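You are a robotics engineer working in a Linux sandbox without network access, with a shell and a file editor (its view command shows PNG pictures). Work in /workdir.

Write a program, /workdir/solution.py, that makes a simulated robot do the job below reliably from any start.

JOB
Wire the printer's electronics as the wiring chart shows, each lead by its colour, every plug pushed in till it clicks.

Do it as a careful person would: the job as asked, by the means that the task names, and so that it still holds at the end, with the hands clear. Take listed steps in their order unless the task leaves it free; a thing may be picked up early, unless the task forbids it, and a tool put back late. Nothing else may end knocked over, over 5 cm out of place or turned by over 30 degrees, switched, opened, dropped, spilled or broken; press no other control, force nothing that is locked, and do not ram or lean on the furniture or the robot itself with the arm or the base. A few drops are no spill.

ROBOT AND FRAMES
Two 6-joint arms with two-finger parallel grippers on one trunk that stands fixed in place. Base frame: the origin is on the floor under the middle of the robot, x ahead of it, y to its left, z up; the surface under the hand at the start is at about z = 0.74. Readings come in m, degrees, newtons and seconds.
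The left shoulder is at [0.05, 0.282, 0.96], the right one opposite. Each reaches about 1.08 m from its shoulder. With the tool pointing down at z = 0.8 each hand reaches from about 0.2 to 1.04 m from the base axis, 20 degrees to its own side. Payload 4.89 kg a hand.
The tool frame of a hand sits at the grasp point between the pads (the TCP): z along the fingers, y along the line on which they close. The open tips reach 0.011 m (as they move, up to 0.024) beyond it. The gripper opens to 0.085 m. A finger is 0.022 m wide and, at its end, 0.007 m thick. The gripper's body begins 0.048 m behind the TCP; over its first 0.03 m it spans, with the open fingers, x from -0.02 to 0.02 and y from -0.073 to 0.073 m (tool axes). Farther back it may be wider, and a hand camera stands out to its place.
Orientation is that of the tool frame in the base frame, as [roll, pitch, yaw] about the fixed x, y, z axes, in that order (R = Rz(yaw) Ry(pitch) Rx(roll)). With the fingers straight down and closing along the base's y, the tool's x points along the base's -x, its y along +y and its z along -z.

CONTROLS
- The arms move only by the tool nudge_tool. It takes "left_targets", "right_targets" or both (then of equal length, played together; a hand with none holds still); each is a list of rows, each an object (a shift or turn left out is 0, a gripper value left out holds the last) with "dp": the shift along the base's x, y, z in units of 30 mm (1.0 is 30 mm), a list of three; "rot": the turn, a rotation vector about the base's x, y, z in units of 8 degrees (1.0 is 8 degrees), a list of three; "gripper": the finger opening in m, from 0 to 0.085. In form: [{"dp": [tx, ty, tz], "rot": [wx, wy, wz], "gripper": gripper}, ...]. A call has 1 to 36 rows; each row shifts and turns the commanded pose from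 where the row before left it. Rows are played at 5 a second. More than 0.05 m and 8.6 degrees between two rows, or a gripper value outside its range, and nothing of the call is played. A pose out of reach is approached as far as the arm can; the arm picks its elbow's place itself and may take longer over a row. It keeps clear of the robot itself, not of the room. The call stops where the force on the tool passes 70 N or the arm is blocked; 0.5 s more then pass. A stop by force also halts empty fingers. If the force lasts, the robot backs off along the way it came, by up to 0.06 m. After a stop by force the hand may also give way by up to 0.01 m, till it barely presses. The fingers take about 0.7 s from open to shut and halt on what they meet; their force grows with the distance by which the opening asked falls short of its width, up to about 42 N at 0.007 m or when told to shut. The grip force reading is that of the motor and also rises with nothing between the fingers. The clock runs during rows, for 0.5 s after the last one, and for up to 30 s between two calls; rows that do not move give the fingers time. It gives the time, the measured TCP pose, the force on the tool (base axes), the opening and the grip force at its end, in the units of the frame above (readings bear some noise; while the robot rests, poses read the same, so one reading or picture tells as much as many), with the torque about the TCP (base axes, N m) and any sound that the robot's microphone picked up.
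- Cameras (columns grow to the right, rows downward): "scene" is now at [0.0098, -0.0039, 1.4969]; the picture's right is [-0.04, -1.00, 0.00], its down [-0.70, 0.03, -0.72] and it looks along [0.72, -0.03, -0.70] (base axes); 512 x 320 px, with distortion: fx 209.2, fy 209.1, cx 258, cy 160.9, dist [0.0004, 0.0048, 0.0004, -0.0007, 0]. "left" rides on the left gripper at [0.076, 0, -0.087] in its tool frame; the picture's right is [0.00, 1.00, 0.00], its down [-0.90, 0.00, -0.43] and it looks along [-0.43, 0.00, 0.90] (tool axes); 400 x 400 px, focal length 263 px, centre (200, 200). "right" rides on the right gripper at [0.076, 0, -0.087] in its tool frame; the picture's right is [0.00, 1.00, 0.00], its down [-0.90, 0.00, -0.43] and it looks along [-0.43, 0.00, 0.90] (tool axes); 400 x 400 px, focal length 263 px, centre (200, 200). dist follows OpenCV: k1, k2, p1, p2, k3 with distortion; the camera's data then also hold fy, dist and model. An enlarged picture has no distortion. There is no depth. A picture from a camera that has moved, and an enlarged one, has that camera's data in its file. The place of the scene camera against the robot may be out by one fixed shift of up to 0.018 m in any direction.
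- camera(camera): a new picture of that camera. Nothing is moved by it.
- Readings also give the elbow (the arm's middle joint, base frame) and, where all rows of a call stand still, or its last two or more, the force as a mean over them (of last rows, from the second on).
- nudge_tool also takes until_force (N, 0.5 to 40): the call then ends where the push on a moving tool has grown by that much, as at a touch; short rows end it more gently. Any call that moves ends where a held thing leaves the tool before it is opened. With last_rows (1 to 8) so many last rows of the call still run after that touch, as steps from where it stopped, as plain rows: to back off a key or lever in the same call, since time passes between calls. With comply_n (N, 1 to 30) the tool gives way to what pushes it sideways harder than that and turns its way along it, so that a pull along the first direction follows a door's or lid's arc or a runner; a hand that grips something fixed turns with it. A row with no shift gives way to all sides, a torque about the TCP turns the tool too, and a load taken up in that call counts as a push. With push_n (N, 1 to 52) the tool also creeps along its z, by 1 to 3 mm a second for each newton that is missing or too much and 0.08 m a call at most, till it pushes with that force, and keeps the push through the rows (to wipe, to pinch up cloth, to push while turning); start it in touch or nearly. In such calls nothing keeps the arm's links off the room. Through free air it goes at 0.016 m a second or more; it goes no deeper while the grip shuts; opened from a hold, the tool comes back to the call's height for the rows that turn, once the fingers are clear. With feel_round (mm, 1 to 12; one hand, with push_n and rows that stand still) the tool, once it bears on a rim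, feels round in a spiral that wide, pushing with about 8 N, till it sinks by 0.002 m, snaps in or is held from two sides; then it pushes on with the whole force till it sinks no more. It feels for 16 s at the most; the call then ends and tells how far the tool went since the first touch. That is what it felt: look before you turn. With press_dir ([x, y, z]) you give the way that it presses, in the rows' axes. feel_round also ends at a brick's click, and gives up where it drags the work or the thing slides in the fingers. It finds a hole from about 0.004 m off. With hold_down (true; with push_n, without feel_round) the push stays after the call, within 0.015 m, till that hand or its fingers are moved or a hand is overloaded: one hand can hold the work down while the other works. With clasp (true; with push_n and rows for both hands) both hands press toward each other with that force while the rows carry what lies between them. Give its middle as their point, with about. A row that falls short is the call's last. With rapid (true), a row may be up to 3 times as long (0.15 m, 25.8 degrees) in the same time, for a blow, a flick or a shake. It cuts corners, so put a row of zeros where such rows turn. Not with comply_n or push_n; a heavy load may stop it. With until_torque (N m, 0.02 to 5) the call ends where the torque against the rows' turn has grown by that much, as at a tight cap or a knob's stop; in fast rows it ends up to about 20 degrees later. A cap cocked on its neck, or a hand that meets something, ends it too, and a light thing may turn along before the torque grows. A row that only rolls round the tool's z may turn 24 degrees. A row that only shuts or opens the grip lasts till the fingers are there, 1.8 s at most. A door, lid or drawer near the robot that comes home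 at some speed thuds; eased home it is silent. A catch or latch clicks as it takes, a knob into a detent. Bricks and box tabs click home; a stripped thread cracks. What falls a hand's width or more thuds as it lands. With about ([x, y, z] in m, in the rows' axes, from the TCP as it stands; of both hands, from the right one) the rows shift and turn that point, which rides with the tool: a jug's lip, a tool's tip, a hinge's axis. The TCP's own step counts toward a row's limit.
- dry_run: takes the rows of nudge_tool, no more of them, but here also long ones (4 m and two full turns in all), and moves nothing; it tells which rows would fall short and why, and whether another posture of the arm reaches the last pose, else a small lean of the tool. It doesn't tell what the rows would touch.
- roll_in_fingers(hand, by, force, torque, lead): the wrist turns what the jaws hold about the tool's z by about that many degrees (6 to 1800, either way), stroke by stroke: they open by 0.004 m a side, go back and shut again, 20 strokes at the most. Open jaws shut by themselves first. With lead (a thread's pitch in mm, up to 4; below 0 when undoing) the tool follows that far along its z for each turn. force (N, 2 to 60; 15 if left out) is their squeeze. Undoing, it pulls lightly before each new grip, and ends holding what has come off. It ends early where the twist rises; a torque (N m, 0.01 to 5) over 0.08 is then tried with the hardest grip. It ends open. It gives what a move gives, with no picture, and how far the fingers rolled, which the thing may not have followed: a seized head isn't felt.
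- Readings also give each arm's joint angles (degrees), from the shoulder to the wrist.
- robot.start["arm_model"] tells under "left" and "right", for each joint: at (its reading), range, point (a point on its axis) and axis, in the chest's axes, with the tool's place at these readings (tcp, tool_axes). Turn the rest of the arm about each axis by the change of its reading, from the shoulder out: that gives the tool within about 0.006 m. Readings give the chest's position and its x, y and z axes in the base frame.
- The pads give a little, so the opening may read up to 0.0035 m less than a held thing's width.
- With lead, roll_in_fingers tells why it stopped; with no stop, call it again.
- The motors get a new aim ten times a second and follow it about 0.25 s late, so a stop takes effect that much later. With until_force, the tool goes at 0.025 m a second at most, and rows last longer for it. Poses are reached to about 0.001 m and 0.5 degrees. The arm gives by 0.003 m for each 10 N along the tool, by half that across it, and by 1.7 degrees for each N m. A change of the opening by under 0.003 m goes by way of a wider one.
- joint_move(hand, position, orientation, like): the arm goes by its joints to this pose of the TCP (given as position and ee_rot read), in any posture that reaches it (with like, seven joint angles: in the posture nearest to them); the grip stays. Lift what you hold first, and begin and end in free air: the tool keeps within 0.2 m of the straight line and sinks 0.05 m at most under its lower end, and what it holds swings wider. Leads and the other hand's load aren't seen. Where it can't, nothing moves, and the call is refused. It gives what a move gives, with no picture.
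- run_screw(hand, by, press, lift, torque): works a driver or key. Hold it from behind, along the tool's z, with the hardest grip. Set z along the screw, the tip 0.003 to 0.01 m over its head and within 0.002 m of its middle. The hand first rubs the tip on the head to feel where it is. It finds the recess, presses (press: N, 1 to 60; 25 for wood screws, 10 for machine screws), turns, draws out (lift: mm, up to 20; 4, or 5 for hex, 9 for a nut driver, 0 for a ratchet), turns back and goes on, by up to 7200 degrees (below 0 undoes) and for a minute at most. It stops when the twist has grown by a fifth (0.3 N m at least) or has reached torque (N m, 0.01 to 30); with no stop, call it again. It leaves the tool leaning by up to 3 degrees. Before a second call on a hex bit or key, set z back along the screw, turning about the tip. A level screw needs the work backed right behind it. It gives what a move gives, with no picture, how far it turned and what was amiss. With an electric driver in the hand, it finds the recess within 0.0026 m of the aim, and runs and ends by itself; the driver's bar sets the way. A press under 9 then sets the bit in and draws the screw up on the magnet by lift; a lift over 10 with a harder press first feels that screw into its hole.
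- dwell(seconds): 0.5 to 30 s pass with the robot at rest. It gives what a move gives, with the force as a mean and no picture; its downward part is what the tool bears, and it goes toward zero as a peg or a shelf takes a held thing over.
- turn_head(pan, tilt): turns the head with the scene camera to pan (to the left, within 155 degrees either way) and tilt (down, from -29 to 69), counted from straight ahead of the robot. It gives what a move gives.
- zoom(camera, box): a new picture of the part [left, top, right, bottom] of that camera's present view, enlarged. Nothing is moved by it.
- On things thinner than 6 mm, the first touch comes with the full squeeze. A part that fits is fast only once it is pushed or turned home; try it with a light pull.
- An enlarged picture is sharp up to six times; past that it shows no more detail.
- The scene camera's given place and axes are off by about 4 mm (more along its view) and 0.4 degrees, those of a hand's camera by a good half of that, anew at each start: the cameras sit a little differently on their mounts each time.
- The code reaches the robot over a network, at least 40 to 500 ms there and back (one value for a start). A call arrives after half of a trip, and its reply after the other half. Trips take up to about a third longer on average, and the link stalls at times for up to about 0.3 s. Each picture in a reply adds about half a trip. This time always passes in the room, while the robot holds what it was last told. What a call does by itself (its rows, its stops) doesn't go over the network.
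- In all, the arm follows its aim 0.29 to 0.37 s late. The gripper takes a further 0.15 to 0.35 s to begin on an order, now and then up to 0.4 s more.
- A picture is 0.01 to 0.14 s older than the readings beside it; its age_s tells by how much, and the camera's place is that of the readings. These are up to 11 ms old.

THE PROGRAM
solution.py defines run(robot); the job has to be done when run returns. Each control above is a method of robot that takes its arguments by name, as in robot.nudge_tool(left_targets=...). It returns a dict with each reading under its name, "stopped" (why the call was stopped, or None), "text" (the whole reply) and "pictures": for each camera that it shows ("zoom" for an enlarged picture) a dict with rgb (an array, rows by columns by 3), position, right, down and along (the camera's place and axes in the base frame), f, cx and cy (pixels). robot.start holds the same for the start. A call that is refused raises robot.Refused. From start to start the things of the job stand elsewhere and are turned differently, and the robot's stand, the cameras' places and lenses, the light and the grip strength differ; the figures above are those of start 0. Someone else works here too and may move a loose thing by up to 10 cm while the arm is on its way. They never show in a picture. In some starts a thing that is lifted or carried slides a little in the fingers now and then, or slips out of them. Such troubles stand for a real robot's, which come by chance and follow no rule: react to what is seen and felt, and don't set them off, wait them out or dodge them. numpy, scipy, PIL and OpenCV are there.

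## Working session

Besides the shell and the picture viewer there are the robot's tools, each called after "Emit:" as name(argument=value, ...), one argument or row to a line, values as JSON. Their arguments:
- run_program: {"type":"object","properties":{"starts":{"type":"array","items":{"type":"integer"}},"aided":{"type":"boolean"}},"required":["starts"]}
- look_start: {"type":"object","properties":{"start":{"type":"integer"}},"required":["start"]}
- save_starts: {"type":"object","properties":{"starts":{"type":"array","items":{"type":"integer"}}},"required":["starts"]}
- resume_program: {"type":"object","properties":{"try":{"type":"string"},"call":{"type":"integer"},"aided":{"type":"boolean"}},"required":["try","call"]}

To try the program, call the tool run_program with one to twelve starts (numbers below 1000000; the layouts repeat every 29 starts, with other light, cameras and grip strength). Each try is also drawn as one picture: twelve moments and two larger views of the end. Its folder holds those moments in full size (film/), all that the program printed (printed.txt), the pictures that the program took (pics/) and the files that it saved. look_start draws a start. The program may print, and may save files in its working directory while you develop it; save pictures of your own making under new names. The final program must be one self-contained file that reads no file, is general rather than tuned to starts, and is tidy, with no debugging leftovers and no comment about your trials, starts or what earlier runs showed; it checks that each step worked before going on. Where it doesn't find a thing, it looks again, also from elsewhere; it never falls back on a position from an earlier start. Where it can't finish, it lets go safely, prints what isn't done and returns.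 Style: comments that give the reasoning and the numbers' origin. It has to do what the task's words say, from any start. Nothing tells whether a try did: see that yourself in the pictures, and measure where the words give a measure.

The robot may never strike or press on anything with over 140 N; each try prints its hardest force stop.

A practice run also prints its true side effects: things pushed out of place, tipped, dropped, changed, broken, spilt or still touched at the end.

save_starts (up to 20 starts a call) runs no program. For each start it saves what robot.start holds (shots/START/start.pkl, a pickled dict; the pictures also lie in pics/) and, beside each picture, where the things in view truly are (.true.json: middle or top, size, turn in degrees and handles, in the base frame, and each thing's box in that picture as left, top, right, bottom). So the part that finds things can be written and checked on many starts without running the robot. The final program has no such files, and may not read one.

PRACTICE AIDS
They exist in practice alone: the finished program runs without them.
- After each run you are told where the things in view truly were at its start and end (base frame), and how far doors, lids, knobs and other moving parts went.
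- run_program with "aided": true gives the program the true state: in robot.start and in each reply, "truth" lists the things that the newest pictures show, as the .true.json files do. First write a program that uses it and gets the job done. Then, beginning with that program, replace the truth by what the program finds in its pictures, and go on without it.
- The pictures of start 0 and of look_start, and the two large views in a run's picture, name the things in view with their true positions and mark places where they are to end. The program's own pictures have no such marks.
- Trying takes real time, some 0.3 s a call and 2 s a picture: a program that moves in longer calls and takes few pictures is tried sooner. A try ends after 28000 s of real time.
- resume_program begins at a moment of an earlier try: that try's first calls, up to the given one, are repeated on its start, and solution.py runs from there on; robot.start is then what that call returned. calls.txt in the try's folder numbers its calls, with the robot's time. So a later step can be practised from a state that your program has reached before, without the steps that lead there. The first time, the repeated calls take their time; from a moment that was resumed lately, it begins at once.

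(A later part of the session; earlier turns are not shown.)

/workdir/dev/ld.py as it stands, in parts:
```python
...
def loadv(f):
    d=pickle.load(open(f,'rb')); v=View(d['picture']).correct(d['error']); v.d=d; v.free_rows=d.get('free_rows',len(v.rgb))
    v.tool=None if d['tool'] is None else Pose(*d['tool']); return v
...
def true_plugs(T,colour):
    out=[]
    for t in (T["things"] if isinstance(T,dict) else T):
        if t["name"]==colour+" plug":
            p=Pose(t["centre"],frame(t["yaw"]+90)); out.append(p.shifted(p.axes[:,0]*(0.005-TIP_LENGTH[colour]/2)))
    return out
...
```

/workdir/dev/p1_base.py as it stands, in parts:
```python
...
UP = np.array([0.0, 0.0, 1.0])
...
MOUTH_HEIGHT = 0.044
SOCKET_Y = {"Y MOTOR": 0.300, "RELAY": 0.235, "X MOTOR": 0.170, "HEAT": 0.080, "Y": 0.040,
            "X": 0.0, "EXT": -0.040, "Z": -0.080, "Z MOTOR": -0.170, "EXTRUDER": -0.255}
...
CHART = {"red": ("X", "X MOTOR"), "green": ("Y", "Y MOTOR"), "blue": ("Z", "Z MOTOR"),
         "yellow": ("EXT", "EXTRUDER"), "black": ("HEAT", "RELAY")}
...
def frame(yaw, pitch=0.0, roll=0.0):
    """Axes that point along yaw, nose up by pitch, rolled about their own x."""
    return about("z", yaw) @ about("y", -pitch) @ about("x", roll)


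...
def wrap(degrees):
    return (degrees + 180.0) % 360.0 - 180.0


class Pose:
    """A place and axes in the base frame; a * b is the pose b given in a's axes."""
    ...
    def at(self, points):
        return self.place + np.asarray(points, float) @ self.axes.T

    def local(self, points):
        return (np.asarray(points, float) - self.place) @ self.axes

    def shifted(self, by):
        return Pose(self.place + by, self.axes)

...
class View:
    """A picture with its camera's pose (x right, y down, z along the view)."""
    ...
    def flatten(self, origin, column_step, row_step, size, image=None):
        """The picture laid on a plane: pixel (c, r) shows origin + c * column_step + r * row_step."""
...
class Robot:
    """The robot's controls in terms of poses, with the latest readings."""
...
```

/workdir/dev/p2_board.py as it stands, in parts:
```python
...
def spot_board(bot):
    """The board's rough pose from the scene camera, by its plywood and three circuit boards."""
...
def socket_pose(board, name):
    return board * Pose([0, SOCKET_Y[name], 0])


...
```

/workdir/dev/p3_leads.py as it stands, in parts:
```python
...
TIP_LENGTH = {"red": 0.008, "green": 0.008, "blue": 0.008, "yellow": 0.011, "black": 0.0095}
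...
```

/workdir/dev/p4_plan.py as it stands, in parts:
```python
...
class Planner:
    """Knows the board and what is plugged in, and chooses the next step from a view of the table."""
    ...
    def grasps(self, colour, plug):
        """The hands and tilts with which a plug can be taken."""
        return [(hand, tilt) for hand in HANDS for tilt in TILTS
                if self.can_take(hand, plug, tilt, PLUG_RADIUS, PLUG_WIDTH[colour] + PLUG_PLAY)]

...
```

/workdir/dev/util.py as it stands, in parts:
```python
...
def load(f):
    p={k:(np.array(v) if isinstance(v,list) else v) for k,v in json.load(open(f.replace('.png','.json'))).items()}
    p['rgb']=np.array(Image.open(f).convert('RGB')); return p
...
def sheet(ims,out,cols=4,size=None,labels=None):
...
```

View /workdir/runs/012_start5/film.png

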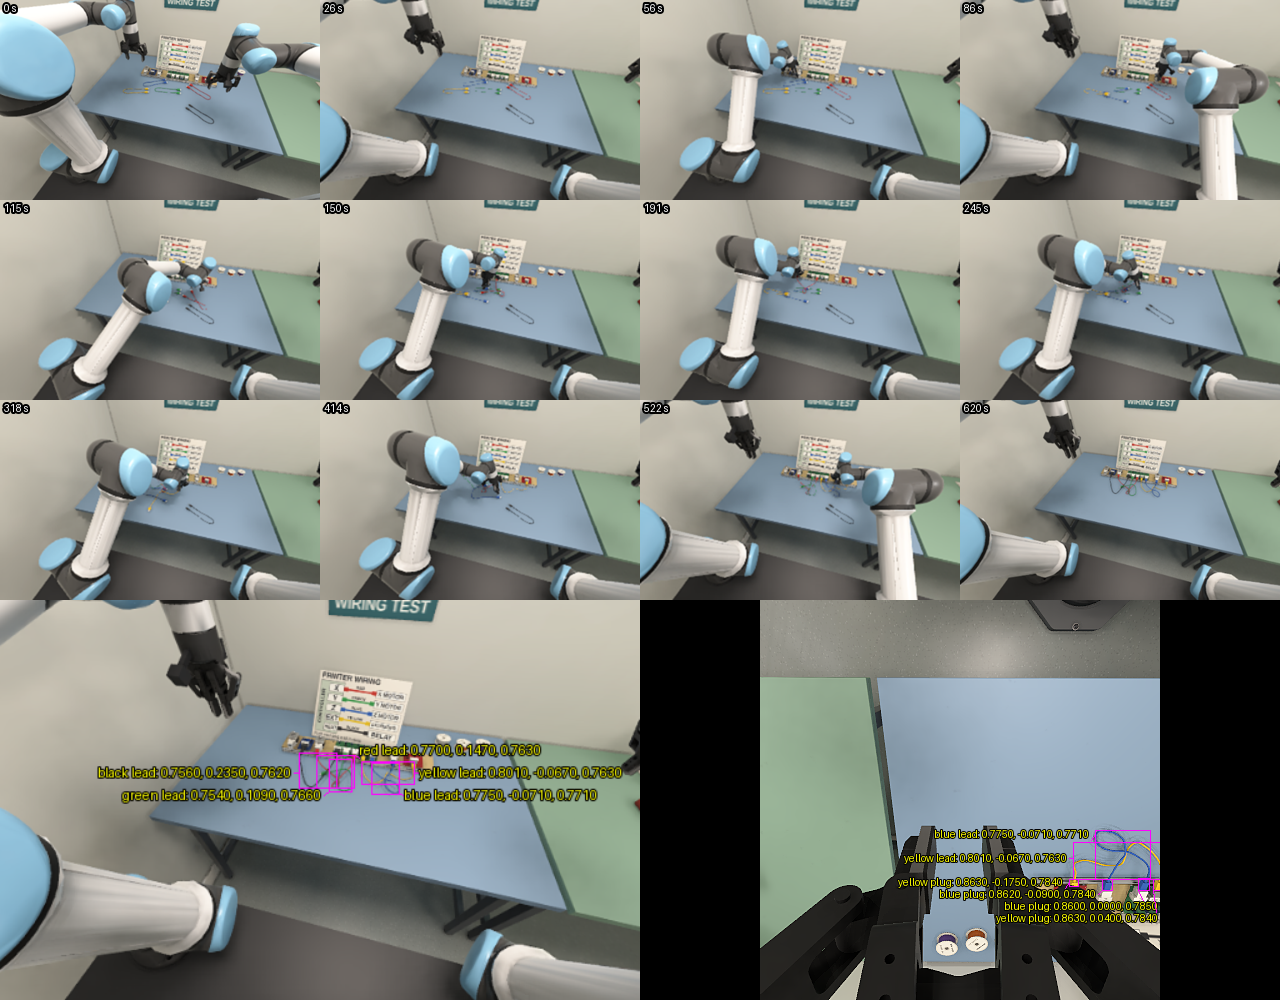

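```bash
cd /workdir/runs; ls 012_start5/film 012_start5/pics | head -60; ls 012_start5/*.pkl | tr '\n' ' ' | sed 's#012_start5/##g'; cat ../dev/util.py; ls ../shots; cat 012_start5/printed.txt | head -30
```

```text
012_start5/film:
00_0s.png
01_26s.png
02_56s.png
03_86s.png
04_115s.png
05_150s.png
06_191s.png
07_245s.png
08_318s.png
09_414s.png
10_522s.png
11_620s.png

012_start5/pics:
000_left.json
000_left.png
000_right.json
000_right.png
000_scene.json
000_scene.png
004_zoom.json
004_zoom.png
005_zoom.json
005_zoom.png
006_zoom.json
006_zoom.png
009_zoom.json
009_zoom.png
011_zoom.json
011_zoom.png
014_zoom.json
014_zoom.png
016_zoom.json
016_zoom.png
020_zoom.json
020_zoom.png
023_zoom.json
023_zoom.png
025_zoom.json
025_zoom.png
028_zoom.json
028_zoom.png
030_zoom.json
030_zoom.png
032_zoom.json
032_zoom.png
035_zoom.json
035_zoom.png
042_zoom.json
042_zoom.png
046_zoom.json
046_zoom.png
047_zoom.json
047_zoom.png
050_zoom.json
050_zoom.png
056_zoom.json
056_zoom.png
060_zoom.json
calviews.pkl f0053.pkl f0055.pkl f0073.pkl f0075.pkl f0093.pkl f0095.pkl f0108.pkl f0110.pkl f0134.pkl f0136.pkl f0152.pkl f0154.pkl f0179.pkl f0190.pkl f0192.pkl f0216.pkl f0218.pkl f0231.pkl f0233.pkl f0247.pkl f0249.pkl s0025.pkl s0036.pkl s0047.pkl s0062.pkl s0067.pkl s0087.pkl s0102.pkl s0117.pkl s0128.pkl s0146.pkl s0162.pkl s0173.pkl s0184.pkl s0199.pkl s0210.pkl s0225.pkl s0241.pkl v0003_board.pkl v0004_cal.pkl v0005_cal.pkl v0007_cal.pkl v0009_cal.pkl v0011_cal.pkl v0013_cal.pkl v0016_cal.pkl v0018_cal.pkl v0020_cal.pkl v0022_cal.pkl v0024_survey.pkl v0025_survey.pkl v0027_pre.pkl v0032_towed.pkl v0035_survey.pkl v0036_survey.pkl v0038_pre.pkl v0043_towed.pkl v0046_survey.pkl v0047_survey.pkl v0049_pre.pkl v0053_held.pkl v0055_held.pkl v0061_survey.pkl v0062_survey.pkl v0064_pre.pkl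 v0066_survey.pkl v0067_survey.pkl v0069_pre.pkl v0073_held.pkl v0075_held.pkl v0086_survey.pkl v0087_survey.pkl v0089_pre.pkl v0093_held.pkl v0095_held.pkl v0101_survey.pkl v0102_survey.pkl v0104_pre.pkl v0108_held.pkl v0110_held.pkl v0116_survey.pkl v0117_survey.pkl v0119_pre.pkl v0124_towed.pkl v0127_survey.pkl v0128_survey.pkl v0130_pre.pkl v0134_held.pkl v0136_held.pkl v0145_survey.pkl v0146_survey.pkl v0148_pre.pkl v0152_held.pkl v0154_held.pkl v0161_survey.pkl v0162_survey.pkl v0164_pre.pkl v0169_towed.pkl v0172_survey.pkl v0173_survey.pkl v0175_pre.pkl v0179_held.pkl v0183_survey.pkl v0184_survey.pkl v0186_pre.pkl v0190_held.pkl v0192_held.pkl v0198_survey.pkl v0199_survey.pkl v0201_pre.pkl v0206_towed.pkl v0209_survey.pkl v0210_survey.pkl v0212_pre.pkl v0216_held.pkl v0218_held.pkl v0224_survey.pkl v0225_survey.pkl v0227_pre.pkl v0231_held.pkl v0233_held.pkl v0240_survey.pkl v0241_survey.pkl v0243_pre.pkl v0247_held.pkl v0249_held.pkl v0261_survey.pkl v0262_survey.pkl import numpy as np, cv2, json, glob, pickle
from PIL import Image, ImageDraw
np.set_printoptions(precision=4,suppress=True,linewidth=200)
def load(f):
    p={k:(np.array(v) if isinstance(v,list) else v) for k,v in json.load(open(f.replace('.png','.json'))).items()}
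    p['rgb']=np.array(Image.open(f).convert('RGB')); return p
def ray(p,u,v):
    return p['along']+p['right']*(u-p['cx'])/p['f']+p['down']*(v-p['cy'])/p['f']
def hit(p,u,v,z):
    r=ray(p,u,v); return p['position']+r*(z-p['position'][2])/r[2]
def proj(p,X):
    d=np.asarray(X,float)-p["position"]; z=d@p["along"]
    return np.stack([p["cx"]+p["f"]*(d@p["right"])/z,p["cy"]+p["f"]*(d@p["down"])/z],-1)
def sheet(ims,out,cols=4,size=None,labels=None):
    ims=[Image.fromarray(i) if isinstance(i,np.ndarray) else (Image.open(i) if isinstance(i,str) else i) for i in ims]
    if size: ims=[i.resize((int(i.size[0]*size/max(i.size)),int(i.size[1]*size/max(i.size))),Image.LANCZOS) for i in ims]
    w=max(i.size[0] for i in ims); h=max(i.size[1] for i in ims)
    W=Image.new('RGB',(w*min(cols,len(ims)),h*((len(ims)+cols-1)//cols)))
    for k,i in enumerate(ims):
        W.paste(i,(w*(k%cols),h*(k//cols)))
        ImageDraw.Draw(W).text((w*(k%cols)+3,h*(k//cols)+3),str(labels[k] if labels else k),fill=(255,255,0))
    W.save(out)
def warp(p,origin,ex,ey,shape):
    """image whose pixel (col,row) shows origin+col*ex+row*ey"""
    K=np.array([[p['f'],0,p['cx']-0.5],[0,p['f'],p['cy']-0.5],[0,0,1]])
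    H=K@np.array([p['right'],p['down'],p['along']])@np.c_[ex,ey,np.array(origin)-p['position']]
    return cv2.warpPerspective(p['rgb'],H,shape,flags=cv2.INTER_LINEAR|cv2.WARP_INVERSE_MAP)
0
1
10
11
12
13
14
15
16
17
18
19
2
3
4
5
6
7
8
9
All ten plugs have clicked in.
```

```bash
cd /workdir/dev; cat > seq.py <<'EOF'
# usage: seq.py RUNDIR OUT [first last]  -- top-down mosaics of the surveys
import sys,os
run=os.path.abspath(sys.argv[1]); out=os.path.abspath(sys.argv[2])
exec(open('/workdir/dev/ld.py').read())
fs=sorted(glob.glob(run+'/v*_survey.pkl'))
s=pickle.load(open(sorted(glob.glob(run+'/s0*.pkl'))[0],'rb')); board=Pose(*s['board']); table=board.shifted(-MOUTH_HEIGHT*UP)
ims=[];labels=[]
cell=float(os.environ.get('CELL',0.0016))
lo,hi=(int(sys.argv[3]),int(sys.argv[4])) if len(sys.argv)>3 else (0,9999)
for a,b in zip(fs[::2],fs[1::2]):
    n=int(os.path.basename(b)[1:5])
    if not lo<=n<=hi: continue
    im=None
    size=(int(0.8/cell),int(0.42/cell))
    for f in (a,b):
        v=loadv(f)
        o=table.at([0.06,0.42,0.003])
        fl=v.flatten(o,-table.axes[:,1]*cell,-table.axes[:,0]*cell,size)
        m=v.flatten(o,-table.axes[:,1]*cell,-table.axes[:,0]*cell,size,np.ones(v.rgb.shape[:2],np.float32))>0.99
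        if im is None: im=fl
        else: im[m]=fl[m]
    ims.append(im); labels.append(n)
sheet(ims,out,cols=int(os.environ.get('COLS',3)),labels=labels)
EOF
python3 seq.py ../runs/012_start5 /tmp/seq5.png; grep -E '^STEP|^DONE|^FAILED' ../runs/012_start5/log.txt | cut -c1-48 | paste - - | head -30
```

```text
STEP #25 tow blue left 20 cost 1.92 plug [-0.013	DONE tow blue
STEP #36 tow red right 0 cost 0.98 plug [-0.0251	DONE tow red
STEP #47 insert red left 20 cost 0.22 plug [-0.1	DONE insert red
STEP #62 insert red left 20 cost 0.32 plug [-0.1	FAILED insert red
STEP #67 insert red left 20 cost 1.52 plug [-0.1	DONE insert red
STEP #87 insert green left 20 cost 0.22 plug [-0	DONE insert green
STEP #102 insert green left 20 cost 0.43 plug [-	DONE insert green
STEP #117 tow yellow left 0 cost 1.80 plug [-0.2	DONE tow yellow
STEP #128 insert yellow left 20 cost 0.42 plug [	DONE insert yellow
STEP #146 insert yellow right 20 cost 0.67 plug 	DONE insert yellow
STEP #162 tow blue left 0 cost 1.78 plug [-0.130	DONE tow blue
STEP #173 insert blue left 20 cost 0.61 plug [-0	FAILED insert blue
STEP #184 insert blue left 20 cost 1.78 plug [-0	DONE insert blue
STEP #199 tow blue left 0 cost 2.17 plug [-0.078	DONE tow blue
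STEP #210 insert blue right 20 cost 0.44 plug [-	DONE insert blue
STEP #225 insert black left 20 cost 0.43 plug [-	DONE insert black
STEP #241 insert black left 20 cost 0.45 plug [-	DONE insert blackTraceback (most recent call last):
  File "/workdir/dev/seq.py", line 5, in <module>
    fs=sorted(glob.glob(run+'/v*_survey.pkl'))
                        ~~~^~~~~~~~~~~~~~~~~
TypeError: unsupported operand type(s) for +: 'function' and 'str'
```

View /tmp/seq5.png

```text
The path /tmp/seq5.png does not exist. Please provide a valid path.
```

```bash
cd /workdir/dev; sed -i 's/^run=/RD=/; s/(run+/(RD+/g' seq.py; python3 seq.py ../runs/012_start5 /tmp/seq5.png
```

```text
(no output)
```

View /tmp/seq5.png

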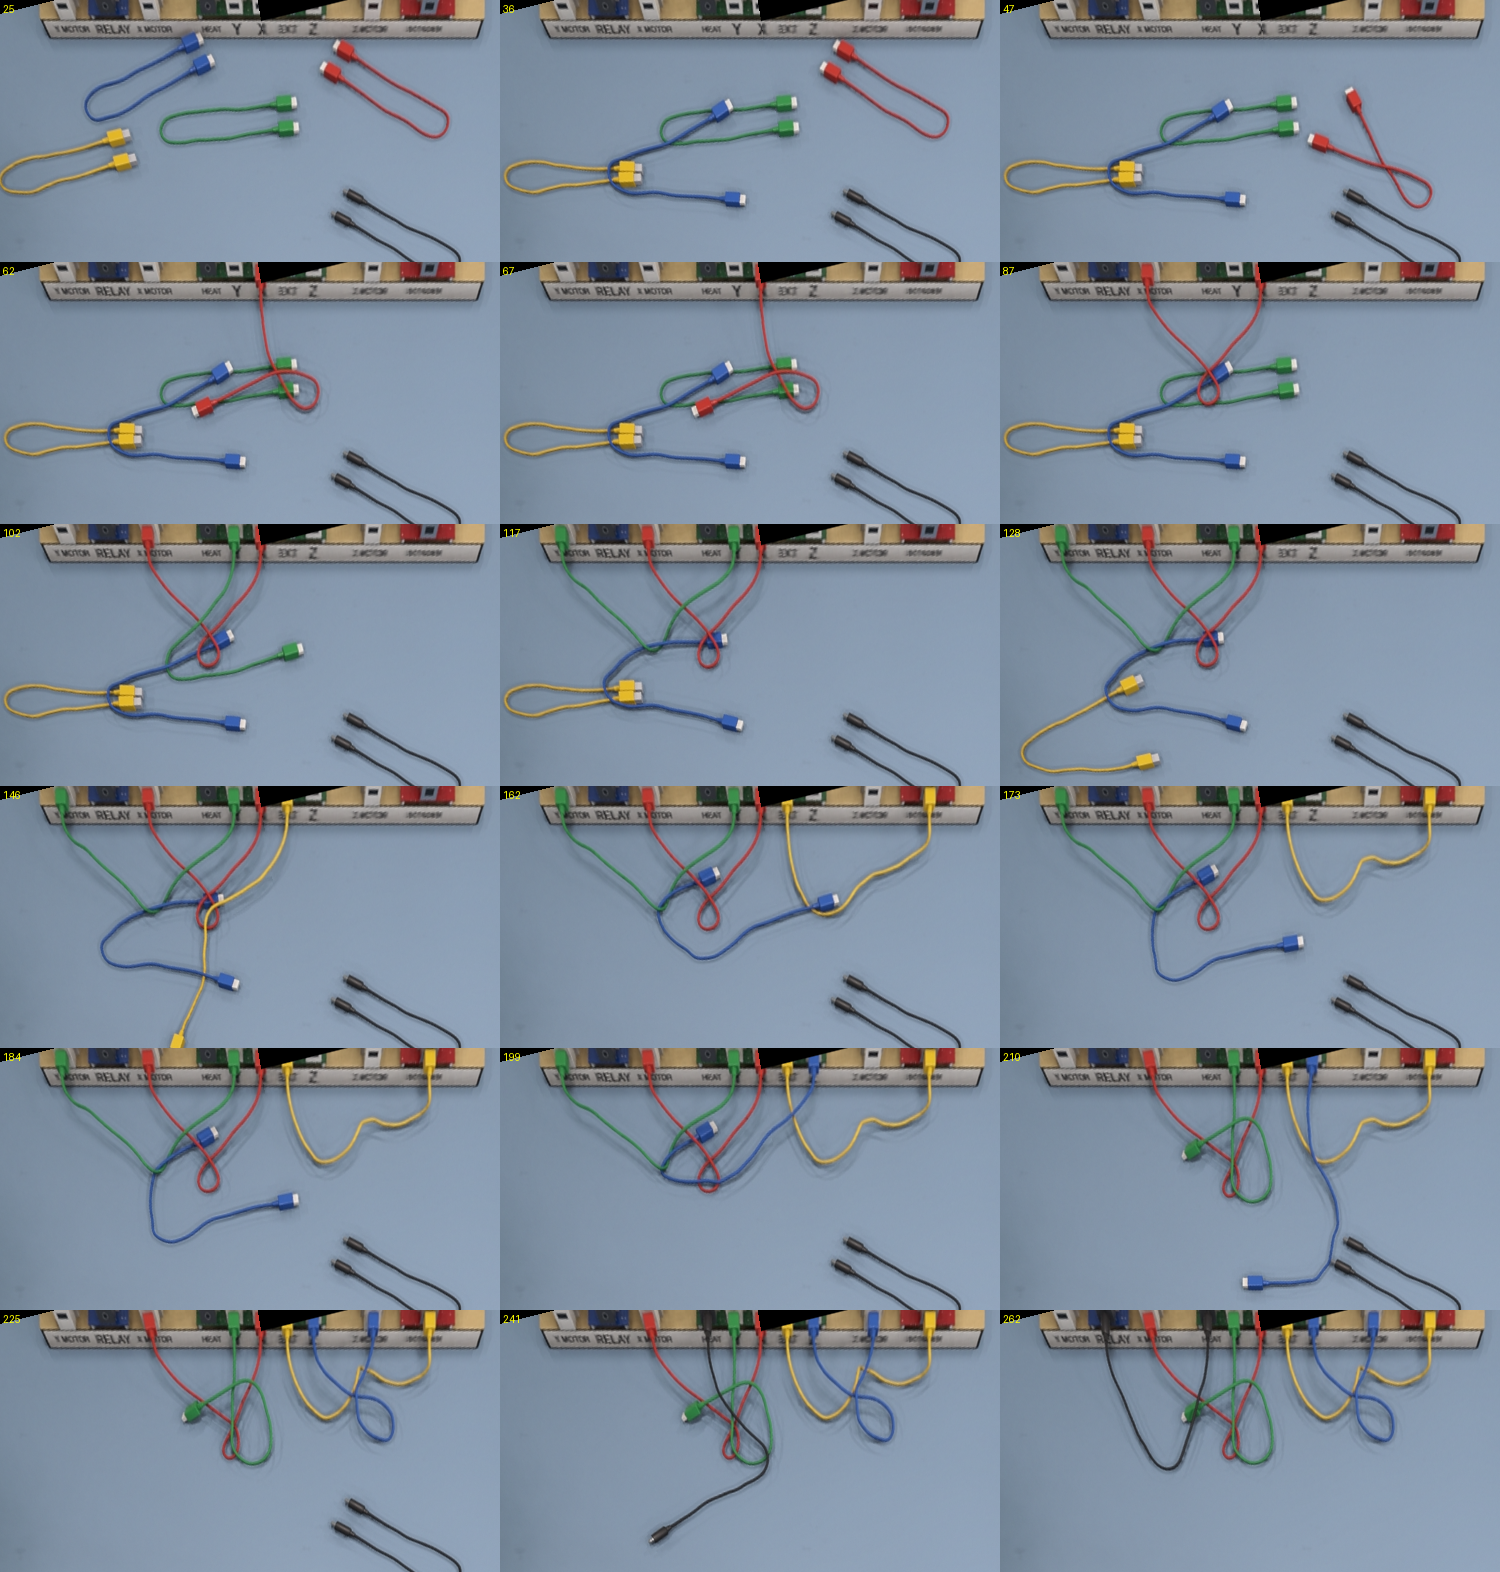

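```bash
cd /workdir; ls shots/0 shots/0/pics; python3 - <<'EOF'
import json
T=json.load(open('/workdir/shots/5/pics/000_scene.true.json'))
for t in (T['things'] if isinstance(T,dict) else T): print({k:v for k,v in t.items() if k not in('box',)})
EOF
```

```text
shots/0:
pics
start.pkl

shots/0/pics:
000_left.json
000_left.png
000_left.true.json
000_right.json
000_right.png
000_right.true.json
000_scene.json
000_scene.png
000_scene.true.json
{'name': 'red lead', 'centre': [0.773, -0.139, 0.743], 'corners': [[0.839, -0.069, 0.746], [0.805, -0.048, 0.746], [0.719, -0.201, 0.742], [0.749, -0.216, 0.742]], 'top_z': 0.746}
{'name': 'red plug', 'centre': [0.815, -0.032, 0.746], 'size': [0.016, 0.012, 0.042], 'yaw': -31.0, 'tilt': 90, 'foot_top_z': [0.74, 0.752]}
{'name': 'red plug', 'centre': [0.849, -0.052, 0.746], 'size': [0.016, 0.012, 0.042], 'yaw': -31.0, 'tilt': 90, 'foot_top_z': [0.74, 0.752]}
{'name': 'green lead', 'centre': [0.737, 0.158, 0.743], 'corners': [[0.765, 0.066, 0.746], [0.743, 0.238, 0.742], [0.711, 0.235, 0.742], [0.725, 0.063, 0.746]], 'top_z': 0.746}
{'name': 'green plug', 'centre': [0.727, 0.044, 0.746], 'size': [0.016, 0.012, 0.042], 'yaw': -175.0, 'tilt': 90, 'foot_top_z': [0.74, 0.752]}
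{'name': 'green plug', 'centre': [0.767, 0.047, 0.746], 'size': [0.016, 0.012, 0.042], 'yaw': -175.0, 'tilt': 90, 'foot_top_z': [0.74, 0.752]}
{'name': 'blue lead', 'centre': [0.794, 0.288, 0.743], 'corners': [[0.854, 0.213, 0.746], [0.774, 0.363, 0.742], [0.745, 0.349, 0.742], [0.819, 0.195, 0.746]], 'top_z': 0.746}
{'name': 'blue plug', 'centre': [0.827, 0.178, 0.746], 'size': [0.016, 0.012, 0.042], 'yaw': -153.0, 'tilt': 90, 'foot_top_z': [0.74, 0.752]}
{'name': 'blue plug', 'centre': [0.863, 0.196, 0.746], 'size': [0.016, 0.012, 0.042], 'yaw': -154.0, 'tilt': 90, 'foot_top_z': [0.74, 0.752]}
{'name': 'yellow lead', 'centre': [0.665, 0.419, 0.743], 'corners': [[0.707, 0.333, 0.746], [0.657, 0.498, 0.742], [0.633, 0.493, 0.742], [0.668, 0.323, 0.746]], 'top_z': 0.746}
{'name': 'yellow plug', 'centre': [0.673, 0.303, 0.746], 'size': [0.016, 0.012, 0.045], 'yaw': -166.0, 'tilt': 90, 'foot_top_z': [0.74, 0.752]}
{'name': 'yellow plug', 'centre': [0.712, 0.313, 0.746], 'size': [0.016, 0.012, 0.045], 'yaw': -166.0, 'tilt': 90, 'foot_top_z': [0.74, 0.752]}
{'name': 'black lead', 'centre': [0.547, -0.158, 0.743], 'corners': [[0.609, -0.085, 0.746], [0.574, -0.065, 0.746], [0.499, -0.221, 0.742], [0.525, -0.235, 0.742]], 'top_z': 0.746}
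{'name': 'black plug', 'centre': [0.583, -0.048, 0.746], 'size': [0.012, 0.012, 0.044], 'yaw': -28.0, 'tilt': 90, 'foot_top_z': [0.74, 0.752]}
{'name': 'black plug', 'centre': [0.619, -0.067, 0.746], 'size': [0.012, 0.012, 0.044], 'yaw': -28.0, 'tilt': 90, 'foot_top_z': [0.74, 0.752]}
```

```bash
cd /workdir; cat > dev/layouts.py <<'EOF'
exec(open('/workdir/dev/ld.py').read())
COL=dict(red=(255,60,60),green=(0,200,0),blue=(60,110,255),yellow=(255,230,0),black=(230,230,230))
ims=[];L=[]
for k in range(20):
    d=pickle.load(open(f'/workdir/shots/{k}/start.pkl','rb'))
    things={}
    for cam in ('scene','left','right'):
        T=json.load(open(f'/workdir/shots/{k}/pics/000_{cam}.true.json'))
        for t in (T['things'] if isinstance(T,dict) else T): things[(t['name'],tuple(t.get('centre',[0])))]=t
    class B: pass
    b=B(); v=View(d['pictures']['scene']); b.picture=lambda *a:v
    try: board=spot_board(b)
    except Exception as e: board=None
    if board is None: print(k,'no board'); board=Pose([0.87,0.08,0.784])
    im=np.zeros((230,400,3),np.uint8); s=1/0.0028
    def px(p): q=board.local(p); return (int(200-(q[1]-0.03)*s),int(30-q[0]*s))
    cv2.line(im,px(board.at([0.005,0.35,0])),px(board.at([0.005,-0.35,0])),(150,150,150),1)
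    for c in CHART:
        for n in CHART[c]: cv2.circle(im,px(board.at([0.02,SOCKET_Y[n],0])),3,COL[c],-1)
    for (n,_),t in things.items():
        c=n.split()[0]
        if c not in COL: continue
        if n.endswith('lead'): cv2.polylines(im,[np.array([px(p) for p in t['corners']])],True,COL[c],1)
        elif n.endswith('plug'):
            p=Pose(t['centre'],frame(t['yaw']+90)); cv2.line(im,px(p.at([-0.012,0,0])),px(p.at([0.018,0,0])),COL[c],5)
    ims.append(im); L.append('%d x%.2f y%.2f'%(k,*board.place[:2]))
sheet(ims,'/tmp/lay.png',cols=4,labels=L)
EOF
python3 dev/layouts.py
```

```text
(no output)
```

View /tmp/lay.png

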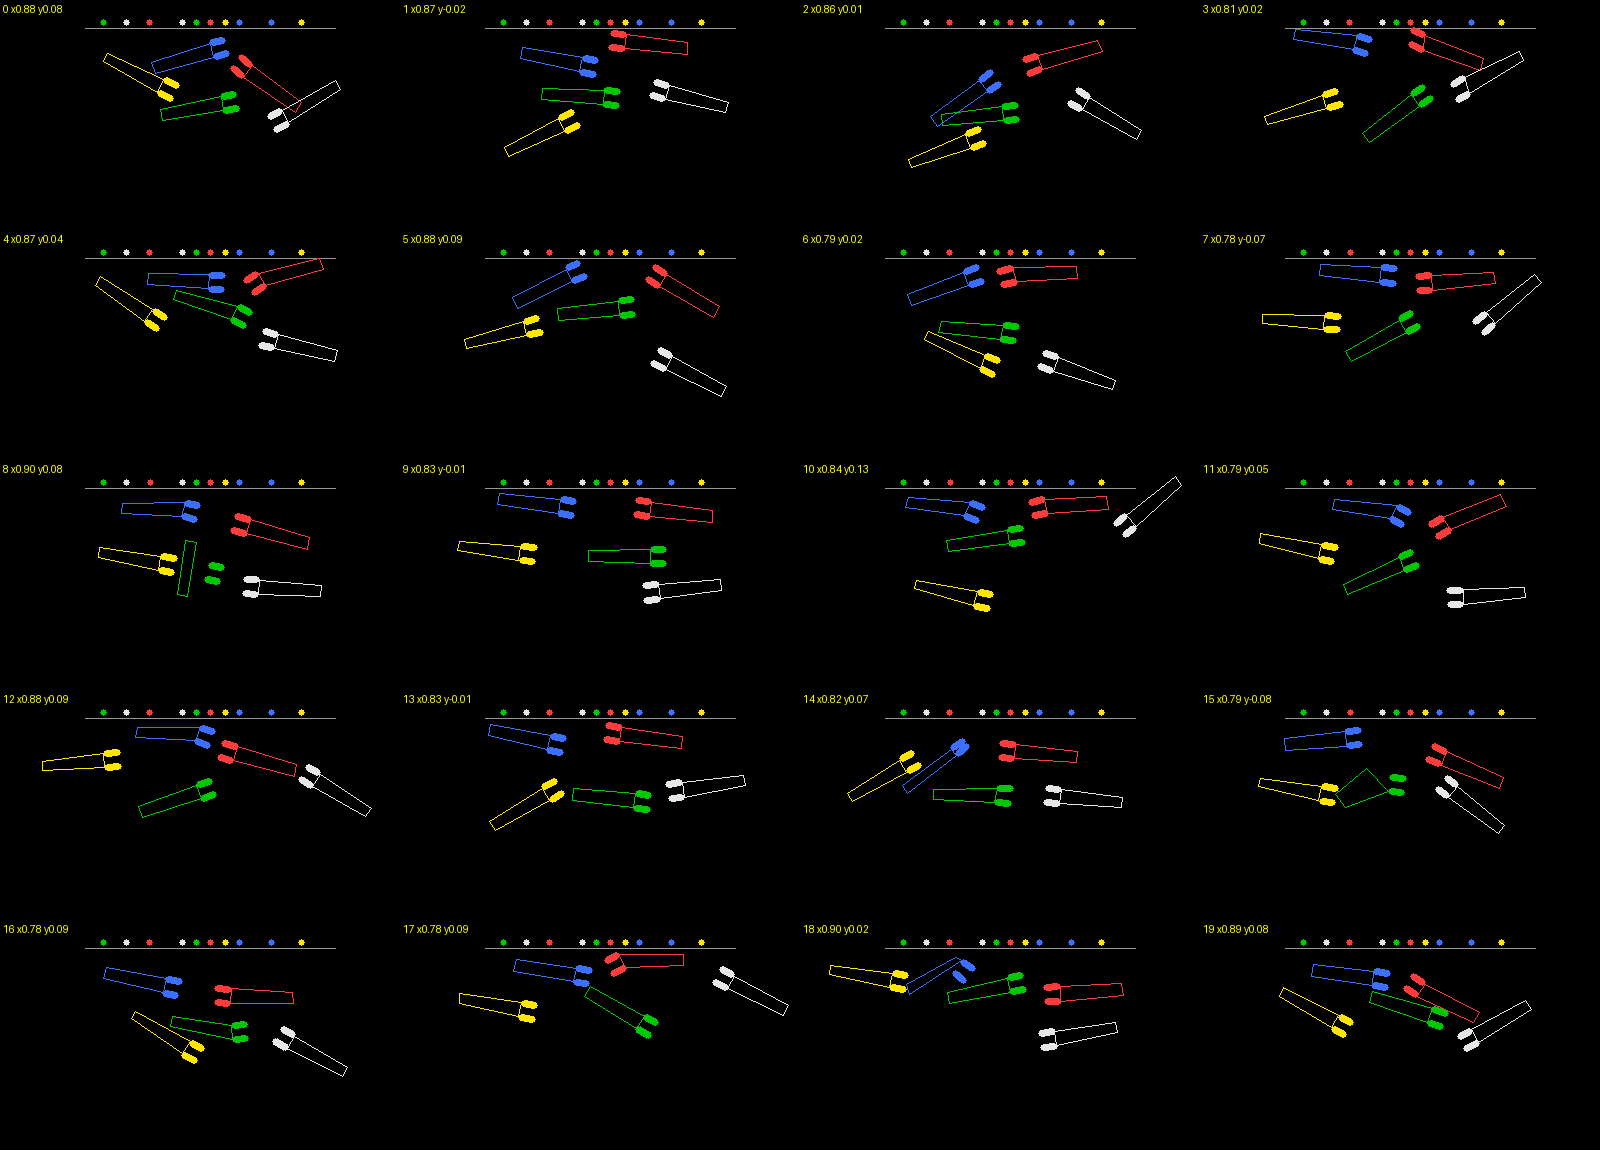

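```bash
cd /workdir; grep -n -B4 -A2 "left the" runs/012_start5/log.txt | cut -c1-260; cat > dev/seat.py <<'EOF'
import sys,os
RD=os.path.abspath(sys.argv[1])
exec(open('/workdir/dev/ld.py').read())
s=pickle.load(open(sorted(glob.glob(RD+'/s0*.pkl'))[0],'rb')); board=Pose(*s['board'])
last={}
for f in sorted(glob.glob(RD+'/v*.pkl')):
    T=pickle.load(open(f,'rb'))['truth']
    if not T: continue
    for t in (T["things"] if isinstance(T,dict) else T):
        if not t['name'].endswith('plug'): continue
        c=t['name'].split()[0]
        for n in CHART[c]:
            d=socket_pose(board,n).local(t['centre'])+[0.005-TIP_LENGTH[c]/2+0.012,0,0]
            if np.linalg.norm(d)<0.012:
                st=(tuple(np.round(d*1000).astype(int).tolist()),round(wrap(t.get('yaw',0)+90)),t.get('tilt'))
                if last.get(n,[None])[-1] is None or last[n][-1][1]!=st: last.setdefault(n,[]).append((int(os.path.basename(f)[1:5]),st))
for n,v in last.items(): print(n,*['#%d %s y%s t%s;'%(k,*s) for k,s in v])
EOF
for k in 0 5 7; do echo start $k; python3 dev/seat.py runs/012_start$k; done
```

```text
251-   #177 t=419.0 left 6 [0.6797 0.0469 0.7673 | -83.3 20.0 -0.1] F [-0.2 -0.2 -0.2] open 0.024 {'until_force': 5} 
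252-   #178 t=421.1 left 3 [0.6797 0.0469 0.7674 | -83.3 20.0 -0.1] F [-0.3 -0.5  0.3] open 0.0161  
253-   #179 picture left held [150, 183, 255, 289] 
254-  inspect blue [-2.05 15.26] area 97.9 TRUE [(array([-0.5,  0.2,  0.6]), 179, 94, [0.016, 0.012, 0.042], [0.739, 0.754])]
255:   #180 t=424.3 left 14 [0.6951 0.0313 0.8265 | -57.4 20.1 -0.1] F [0.  0.5 0.3] open 0.0  ['stopped in row 8 (left hand): the held thing left the tool; the commanded pose is now the measured one']
256-   #181 t=426.6 left 3 [0.6954 0.0320 0.8260 | -57.5 20.1 -0.1] F [0.5 0.8 0.2] open 0.024  
257-FAILED insert blue
start 0
X #54 (0, 0, 0) y0 t90; #173 (0, 0, -1) y-1 t94; #177 (0, 0, -1) y0 t94;
X MOTOR #110 (0, 0, 0) y-180 t90;
Z #125 (1, 0, 0) y-180 t90;
Z MOTOR #142 (1, 0, 1) y-180 t87;
EXT #161 (0, 0, -1) y0 t92;
EXTRUDER #204 (0, 0, 0) y0 t88; #244 (0, 0, 0) y0 t89;
Y #220 (0, 0, 0) y0 t90;
Y MOTOR #235 (0, 0, 0) y0 t90;
HEAT #252 (0, 0, -1) y0 t92;
RELAY #267 (-1, 0, -1) y-1 t93;
start 5
X #61 (0, 0, 0) y0 t91; #154 (0, 0, 0) y0 t90; #206 (0, 0, 0) y0 t91;
X MOTOR #86 (-1, 0, 2) y1 t83; #95 (-1, 0, 2) y1 t84; #101 (-1, -1, 2) y2 t84; #116 (-1, -1, 2) y3 t85; #154 (-1, -1, 1) y3 t85; #161 (-1, -1, 1) y4 t85; #198 (-1, -1, 1) y4 t86; #206 (-1, -3, 0) y11 t90; #209 (-1, -3, 0) y10 t90;
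Y #101 (0, 0, 0) y0 t90;
Y MOTOR #116 (0, 0, 0) y0 t90;
EXT #145 (0, 0, 0) y0 t91;
EXTRUDER #161 (0, 0, 0) y0 t90;
Z #198 (0, 0, 0) y-180 t91; #206 (0, 0, 0) y-180 t90; #209 (-2, 2, 2) y174 t84; #216 (-2, 2, 2) y174 t85; #218 (-2, 1, 2) y175 t85; #224 (-2, 0, 1) y-180 t86;
Z MOTOR #224 (0, 0, 0) y-180 t90;
HEAT #240 (0, 0, 0) y0 t91;
RELAY #261 (-1, 0, -1) y-1 t94;
start 7
Z #65 (0, 0, -1) y0 t92; #80 (0, 0, 0) y0 t92; #311 (0, 0, 0) y0 t91;
Z MOTOR #80 (0, 0, 0) y0 t89; #311 (0, 0, 0) y0 t90;
X #108 (0, 0, 0) y0 t90;
EXT #163 (1, 0, 0) y0 t90; #189 (0, 0, 0) y0 t90; #313 (-2, 2, 1) y-7 t88;
EXTRUDER #189 (0, 0, 0) y0 t91;
Y #244 (0, 0, 0) y0 t90;
Y MOTOR #274 (1, 0, 0) y0 t90;
HEAT #289 (-1, 0, -1) y0 t93; #298 (-1, 0, -1) y1 t93; #313 (-1, 0, -1) y0 t93; #320 (-1, 0, -1) y0 t92;
RELAY #304 (0, 0, -1) y0 t94; #313 (0, 0, -1) y0 t93; #331 (0, 0, -1) y0 t92;
```

```bash
cd /workdir; cat > dev/graspable.py <<'EOF'
exec(open('/workdir/dev/ld.py').read())
for k in range(20):
    d=pickle.load(open(f'/workdir/shots/{k}/start.pkl','rb'))
    things={}
    for cam in ('scene','left','right'):
        T=json.load(open(f'/workdir/shots/{k}/pics/000_{cam}.true.json'))
        for t in (T['things'] if isinstance(T,dict) else T): things[(t['name'],tuple(t.get('centre',[0])))]=t
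    class R: start=d
    bot=Robot(R); v=View(d['pictures']['scene']); bot.picture=lambda *a:v
    board=spot_board(bot); board=Pose(board.place); bot.wall=board.place[1]+0.72
    P=Planner(bot,board); out=[]
    for c in ('red','blue'):
        for p in sorted(true_plugs(list(things.values()),c),key=lambda p:p.place[0]):
            out.append('%s x%.3f yaw%.0f %s'%(c,board.local(p.place)[0],p.yaw,''.join(h[0]+str(t//10) for h,t in P.grasps(c,p)) or 'NONE'))
    print(k,' | '.join(out))
EOF
python3 dev/graspable.py
```

```text
0 red x-0.119 yaw53 l2l1l3l0r2r1r3r0 | red x-0.087 yaw53 l2l1l3l0r2r1r3r0 | blue x-0.071 yaw-74 l2l1l3l0r1r0 | blue x-0.033 yaw-74 NONE
1 red x-0.051 yaw83 r2r3 | red x-0.011 yaw83 NONE | blue x-0.120 yaw-101 l2l1l3l0r2r1r0 | blue x-0.081 yaw-101 l2l1l3l0r1r0
2 red x-0.117 yaw107 l1l0r2r1r3r0 | red x-0.079 yaw107 l1l0r2r1r3r0 | blue x-0.161 yaw-57 l2l1l3l0r2r1r3r0 | blue x-0.129 yaw-55 l2l1l3l0r2r1r3r0
3 red x-0.049 yaw63 l2l1l3r2r1r3 | red x-0.008 yaw64 NONE | blue x-0.058 yaw-108 l0 | blue x-0.020 yaw-108 NONE
4 red x-0.084 yaw120 l0r2r1r0 | red x-0.050 yaw120 NONE | blue x-0.083 yaw-94 l2l1l3l0r1r0 | blue x-0.043 yaw-94 NONE
5 red x-0.064 yaw59 l2l1l3l0r2r1r3r0 | red x-0.030 yaw59 NONE | blue x-0.053 yaw-63 l2l1l3 | blue x-0.017 yaw-64 NONE
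6 red x-0.065 yaw106 l2l1l0r2r1r0 | red x-0.027 yaw106 NONE | blue x-0.065 yaw-70 l2l1l3l0r2r1r3r0 | blue x-0.027 yaw-70 NONE
7 red x-0.085 yaw93 l2l1l0r2r1r3r0 | red x-0.045 yaw93 NONE | blue x-0.063 yaw-95 l2l1l3l0r2r1r3r0 | blue x-0.023 yaw-95 NONE
8 red x-0.118 yaw73 l2l1l3l0r2r1r3r0 | red x-0.080 yaw73 l2l1l3l0r2r1r3r0 | blue x-0.078 yaw-106 l2l1l3l0 | blue x-0.039 yaw-106 NONE
9 red x-0.072 yaw83 l1l0r2r1r3r0 | red x-0.032 yaw83 NONE | blue x-0.069 yaw-100 l2l1l3l0r0 | blue x-0.029 yaw-100 NONE
10 red x-0.069 yaw102 l2l1l3l0r2r1r3r0 | red x-0.030 yaw102 NONE | blue x-0.078 yaw-114 l2l1l0 | blue x-0.042 yaw-114 NONE
11 red x-0.122 yaw120 l2l1l3l0r2r1r3r0 | red x-0.088 yaw120 l2l1l0r2r1r0 | blue x-0.088 yaw-120 l2l1l0r1r0 | blue x-0.054 yaw-120 l0r0
12 red x-0.109 yaw72 l2l1l3l0r2r1r3r0 | red x-0.071 yaw72 l2l1l3l0r2r1r3r0 | blue x-0.065 yaw-111 l1l0 | blue x-0.027 yaw-111 NONE
13 red x-0.058 yaw82 l2l1l3l0r2r1r3r0 | red x-0.019 yaw82 NONE | blue x-0.087 yaw-103 l2l1l3l0r0 | blue x-0.048 yaw-103 NONE
14 red x-0.106 yaw83 l2l1l3l0r2r1r3r0 | red x-0.066 yaw83 l2l1l3l0r2r1r3r0 | blue x-0.083 yaw-52 l2l1l3l0 | blue x-0.068 yaw-55 l2l1l3l0
15 red x-0.118 yaw66 l2l1l3l0r2r1r3r0 | red x-0.082 yaw66 l2l1l0r2r1r3r0 | blue x-0.071 yaw-85 l2l1l3l0r2r1r3r0 | blue x-0.031 yaw-85 NONE
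16 red x-0.149 yaw87 l2l1l3l0r2r1r3r0 | red x-0.109 yaw87 l2l1l3l0r2r1r3r0 | blue x-0.124 yaw-102 l2l1l3l0r0 | blue x-0.085 yaw-102 l2l1l3l0r0
17 red x-0.057 yaw118 l0r0 | red x-0.022 yaw118 NONE | blue x-0.091 yaw-96 l2l1l3l0r1r0 | blue x-0.055 yaw-100 NONE
18 red x-0.144 yaw93 l1l0r2r1r3r0 | red x-0.104 yaw93 l0r2r1r3r0 | blue x-0.075 yaw-126 l1l0 | blue x-0.042 yaw-126 NONE
19 red x-0.118 yaw57 l2l1l3l0r2r1r3r0 | red x-0.084 yaw57 l2l1l3l0r2r1r3r0 | blue x-0.102 yaw-98 l2l1l3l0 | blue x-0.063 yaw-98 l2l1l3l0
```

```bash
cd /workdir; cat > dev/held.py <<'EOF'
import sys,os
RD=os.path.abspath(sys.argv[1])
exec(open('/workdir/dev/ld.py').read())
ims=[];L=[]
for f in sorted(glob.glob(RD+'/v*_held.pkl')):
    v=loadv(f); n=os.path.basename(f)[1:5]
    h,w=v.rgb.shape[:2]
    ims.append(v.rgb[:, w//2-90:w//2+90]); L.append(n)
sheet(ims,'/tmp/held.png',cols=10,labels=L,size=330)
EOF
python3 dev/held.py runs/012_start7; grep -E "inspect|SLID" runs/012_start7/log.txt | sed -E 's/array//; s/\[0.01[26], 0.012, 0.04[0-9]\]//' | cut -c1-110
```

```text
  inspect blue [-2.86 17.89] area 251.0 TRUE [(([ 0.8, -0.2, -0.1]), 0, 90, , [0.74, 0.752])]
  inspect blue [-1.89 15.12] area 109.0 TRUE [(([ 1.4,  0.5, -2.8]), 1, 105, , [0.789, 0.812])]
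  inspect blue [0.29 0.23] area 123.8 TRUE [(([0.8, 0.2, 0.9]), 1, 86, , [0.739, 0.754])]
  inspect blue [ -9.91 -21.7 ] area 119.1 TRUE [(([ 1.3, -0.1,  0.6]), 0, 89, , [0.798, 0.811])]
  inspect red [0.05 0.04] area 40.3 TRUE [(([ 0.7,  0.5, -0.1]), 0, 90, , [0.74, 0.752])]
  inspect red [ 0.25 -0.6 ] area 50.1 TRUE [(([ 1. ,  0.4, -0. ]), 0, 90, , [0.798, 0.81])]
  inspect yellow [-2.73 14.32] area 67.3 TRUE [(([-0.1,  0.2, -0.1]), 1, 90, , [0.74, 0.752])]
  inspect yellow [-2.02 10.54] area 15.9 TRUE [(([ 1.8, -0.1, -3.6]), 0, 103, , [0.789, 0.811])]
  SLID (np.float64(-0.002022406372681675), np.float64(10.537942405515214))
  inspect yellow [-7.35 -5.69] area 38.6 TRUE [(([-0.7, -0.3, -6. ]), -1, 83, , [0.788, 0.807])]
  SLID (np.float64(-0.007345514977775847), np.float64(-5.685019116935965))
  inspect yellow [-0.05  1.41] area 40.4 TRUE [(([ 0.1, -0.5, -0.1]), 1, 90, , [0.74, 0.752])]
  inspect yellow [-0.13  1.89] area 38.1 TRUE [(([0.6, 0.9, 0.1]), 1, 92, , [0.797, 0.81])]
  inspect green [-0.17  0.28] area 74.8 TRUE [(([-0.1, -0.3, -0.1]), 0, 90, , [0.74, 0.752])]
  inspect green [ 0.03 -0.26] area 153.5 TRUE [(([ 0.4, -0. , -0.3]), 0, 90, , [0.798, 0.81])]
  inspect green [ -8.08 -20.44] area 151.5 TRUE [(([ 0.9,  0.2, -0.1]), 1, 90, , [0.74, 0.752])]
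  inspect green [-0.21 -0.61] area 70.6 TRUE [(([ 0. ,  0. , -0.5]), 0, 90, , [0.798, 0.811])]
  inspect black [-2.63 11.98] area 26.6 TRUE [(([-0. ,  0.3, -0.1]), 0, 90, , [0.74, 0.752])]
  inspect black [ 1.31 -1.31] area 96.0 TRUE [(([2.4, 0.1, 0.1]), 1, 90, , [0.797, 0.81])]
  SLID (np.float64(0.001305502630017299), np.float64(-1.3103747691853498))
  inspect black [-2.21 15.59] area 26.8 TRUE [(([-0.2,  0.1, -0.1]), 0, 90, , [0.739, 0.754])]
  inspect black [0.32 7.56] area 81.9 TRUE [(([ 2.5, -0.6, -0.1]), -1, 90, , [0.798, 0.813])]
  SLID (np.float64(0.0003181443520255434), np.float64(7.563056504989396))
  inspect red [0.27 0.71] area 13.2 TRUE [(([ 0.2, -0.1, -0.1]), 0, 90, , [0.74, 0.752])]
  inspect red [-2.46 22.42] area 79.6 TRUE [(([0.7, 0.1, 0.3]), 0, 90, , [0.797, 0.81])]
  SLID (np.float64(-0.0024629896835148225), np.float64(22.42350334153997))
  inspect red [-2.28 26.39] area 39.2 TRUE [(([ 0.1, -0.3, -0.4]), 0, 92, , [0.797, 0.811])]
  SLID (np.float64(-0.002279500607253809), np.float64(26.389603870684418))
```

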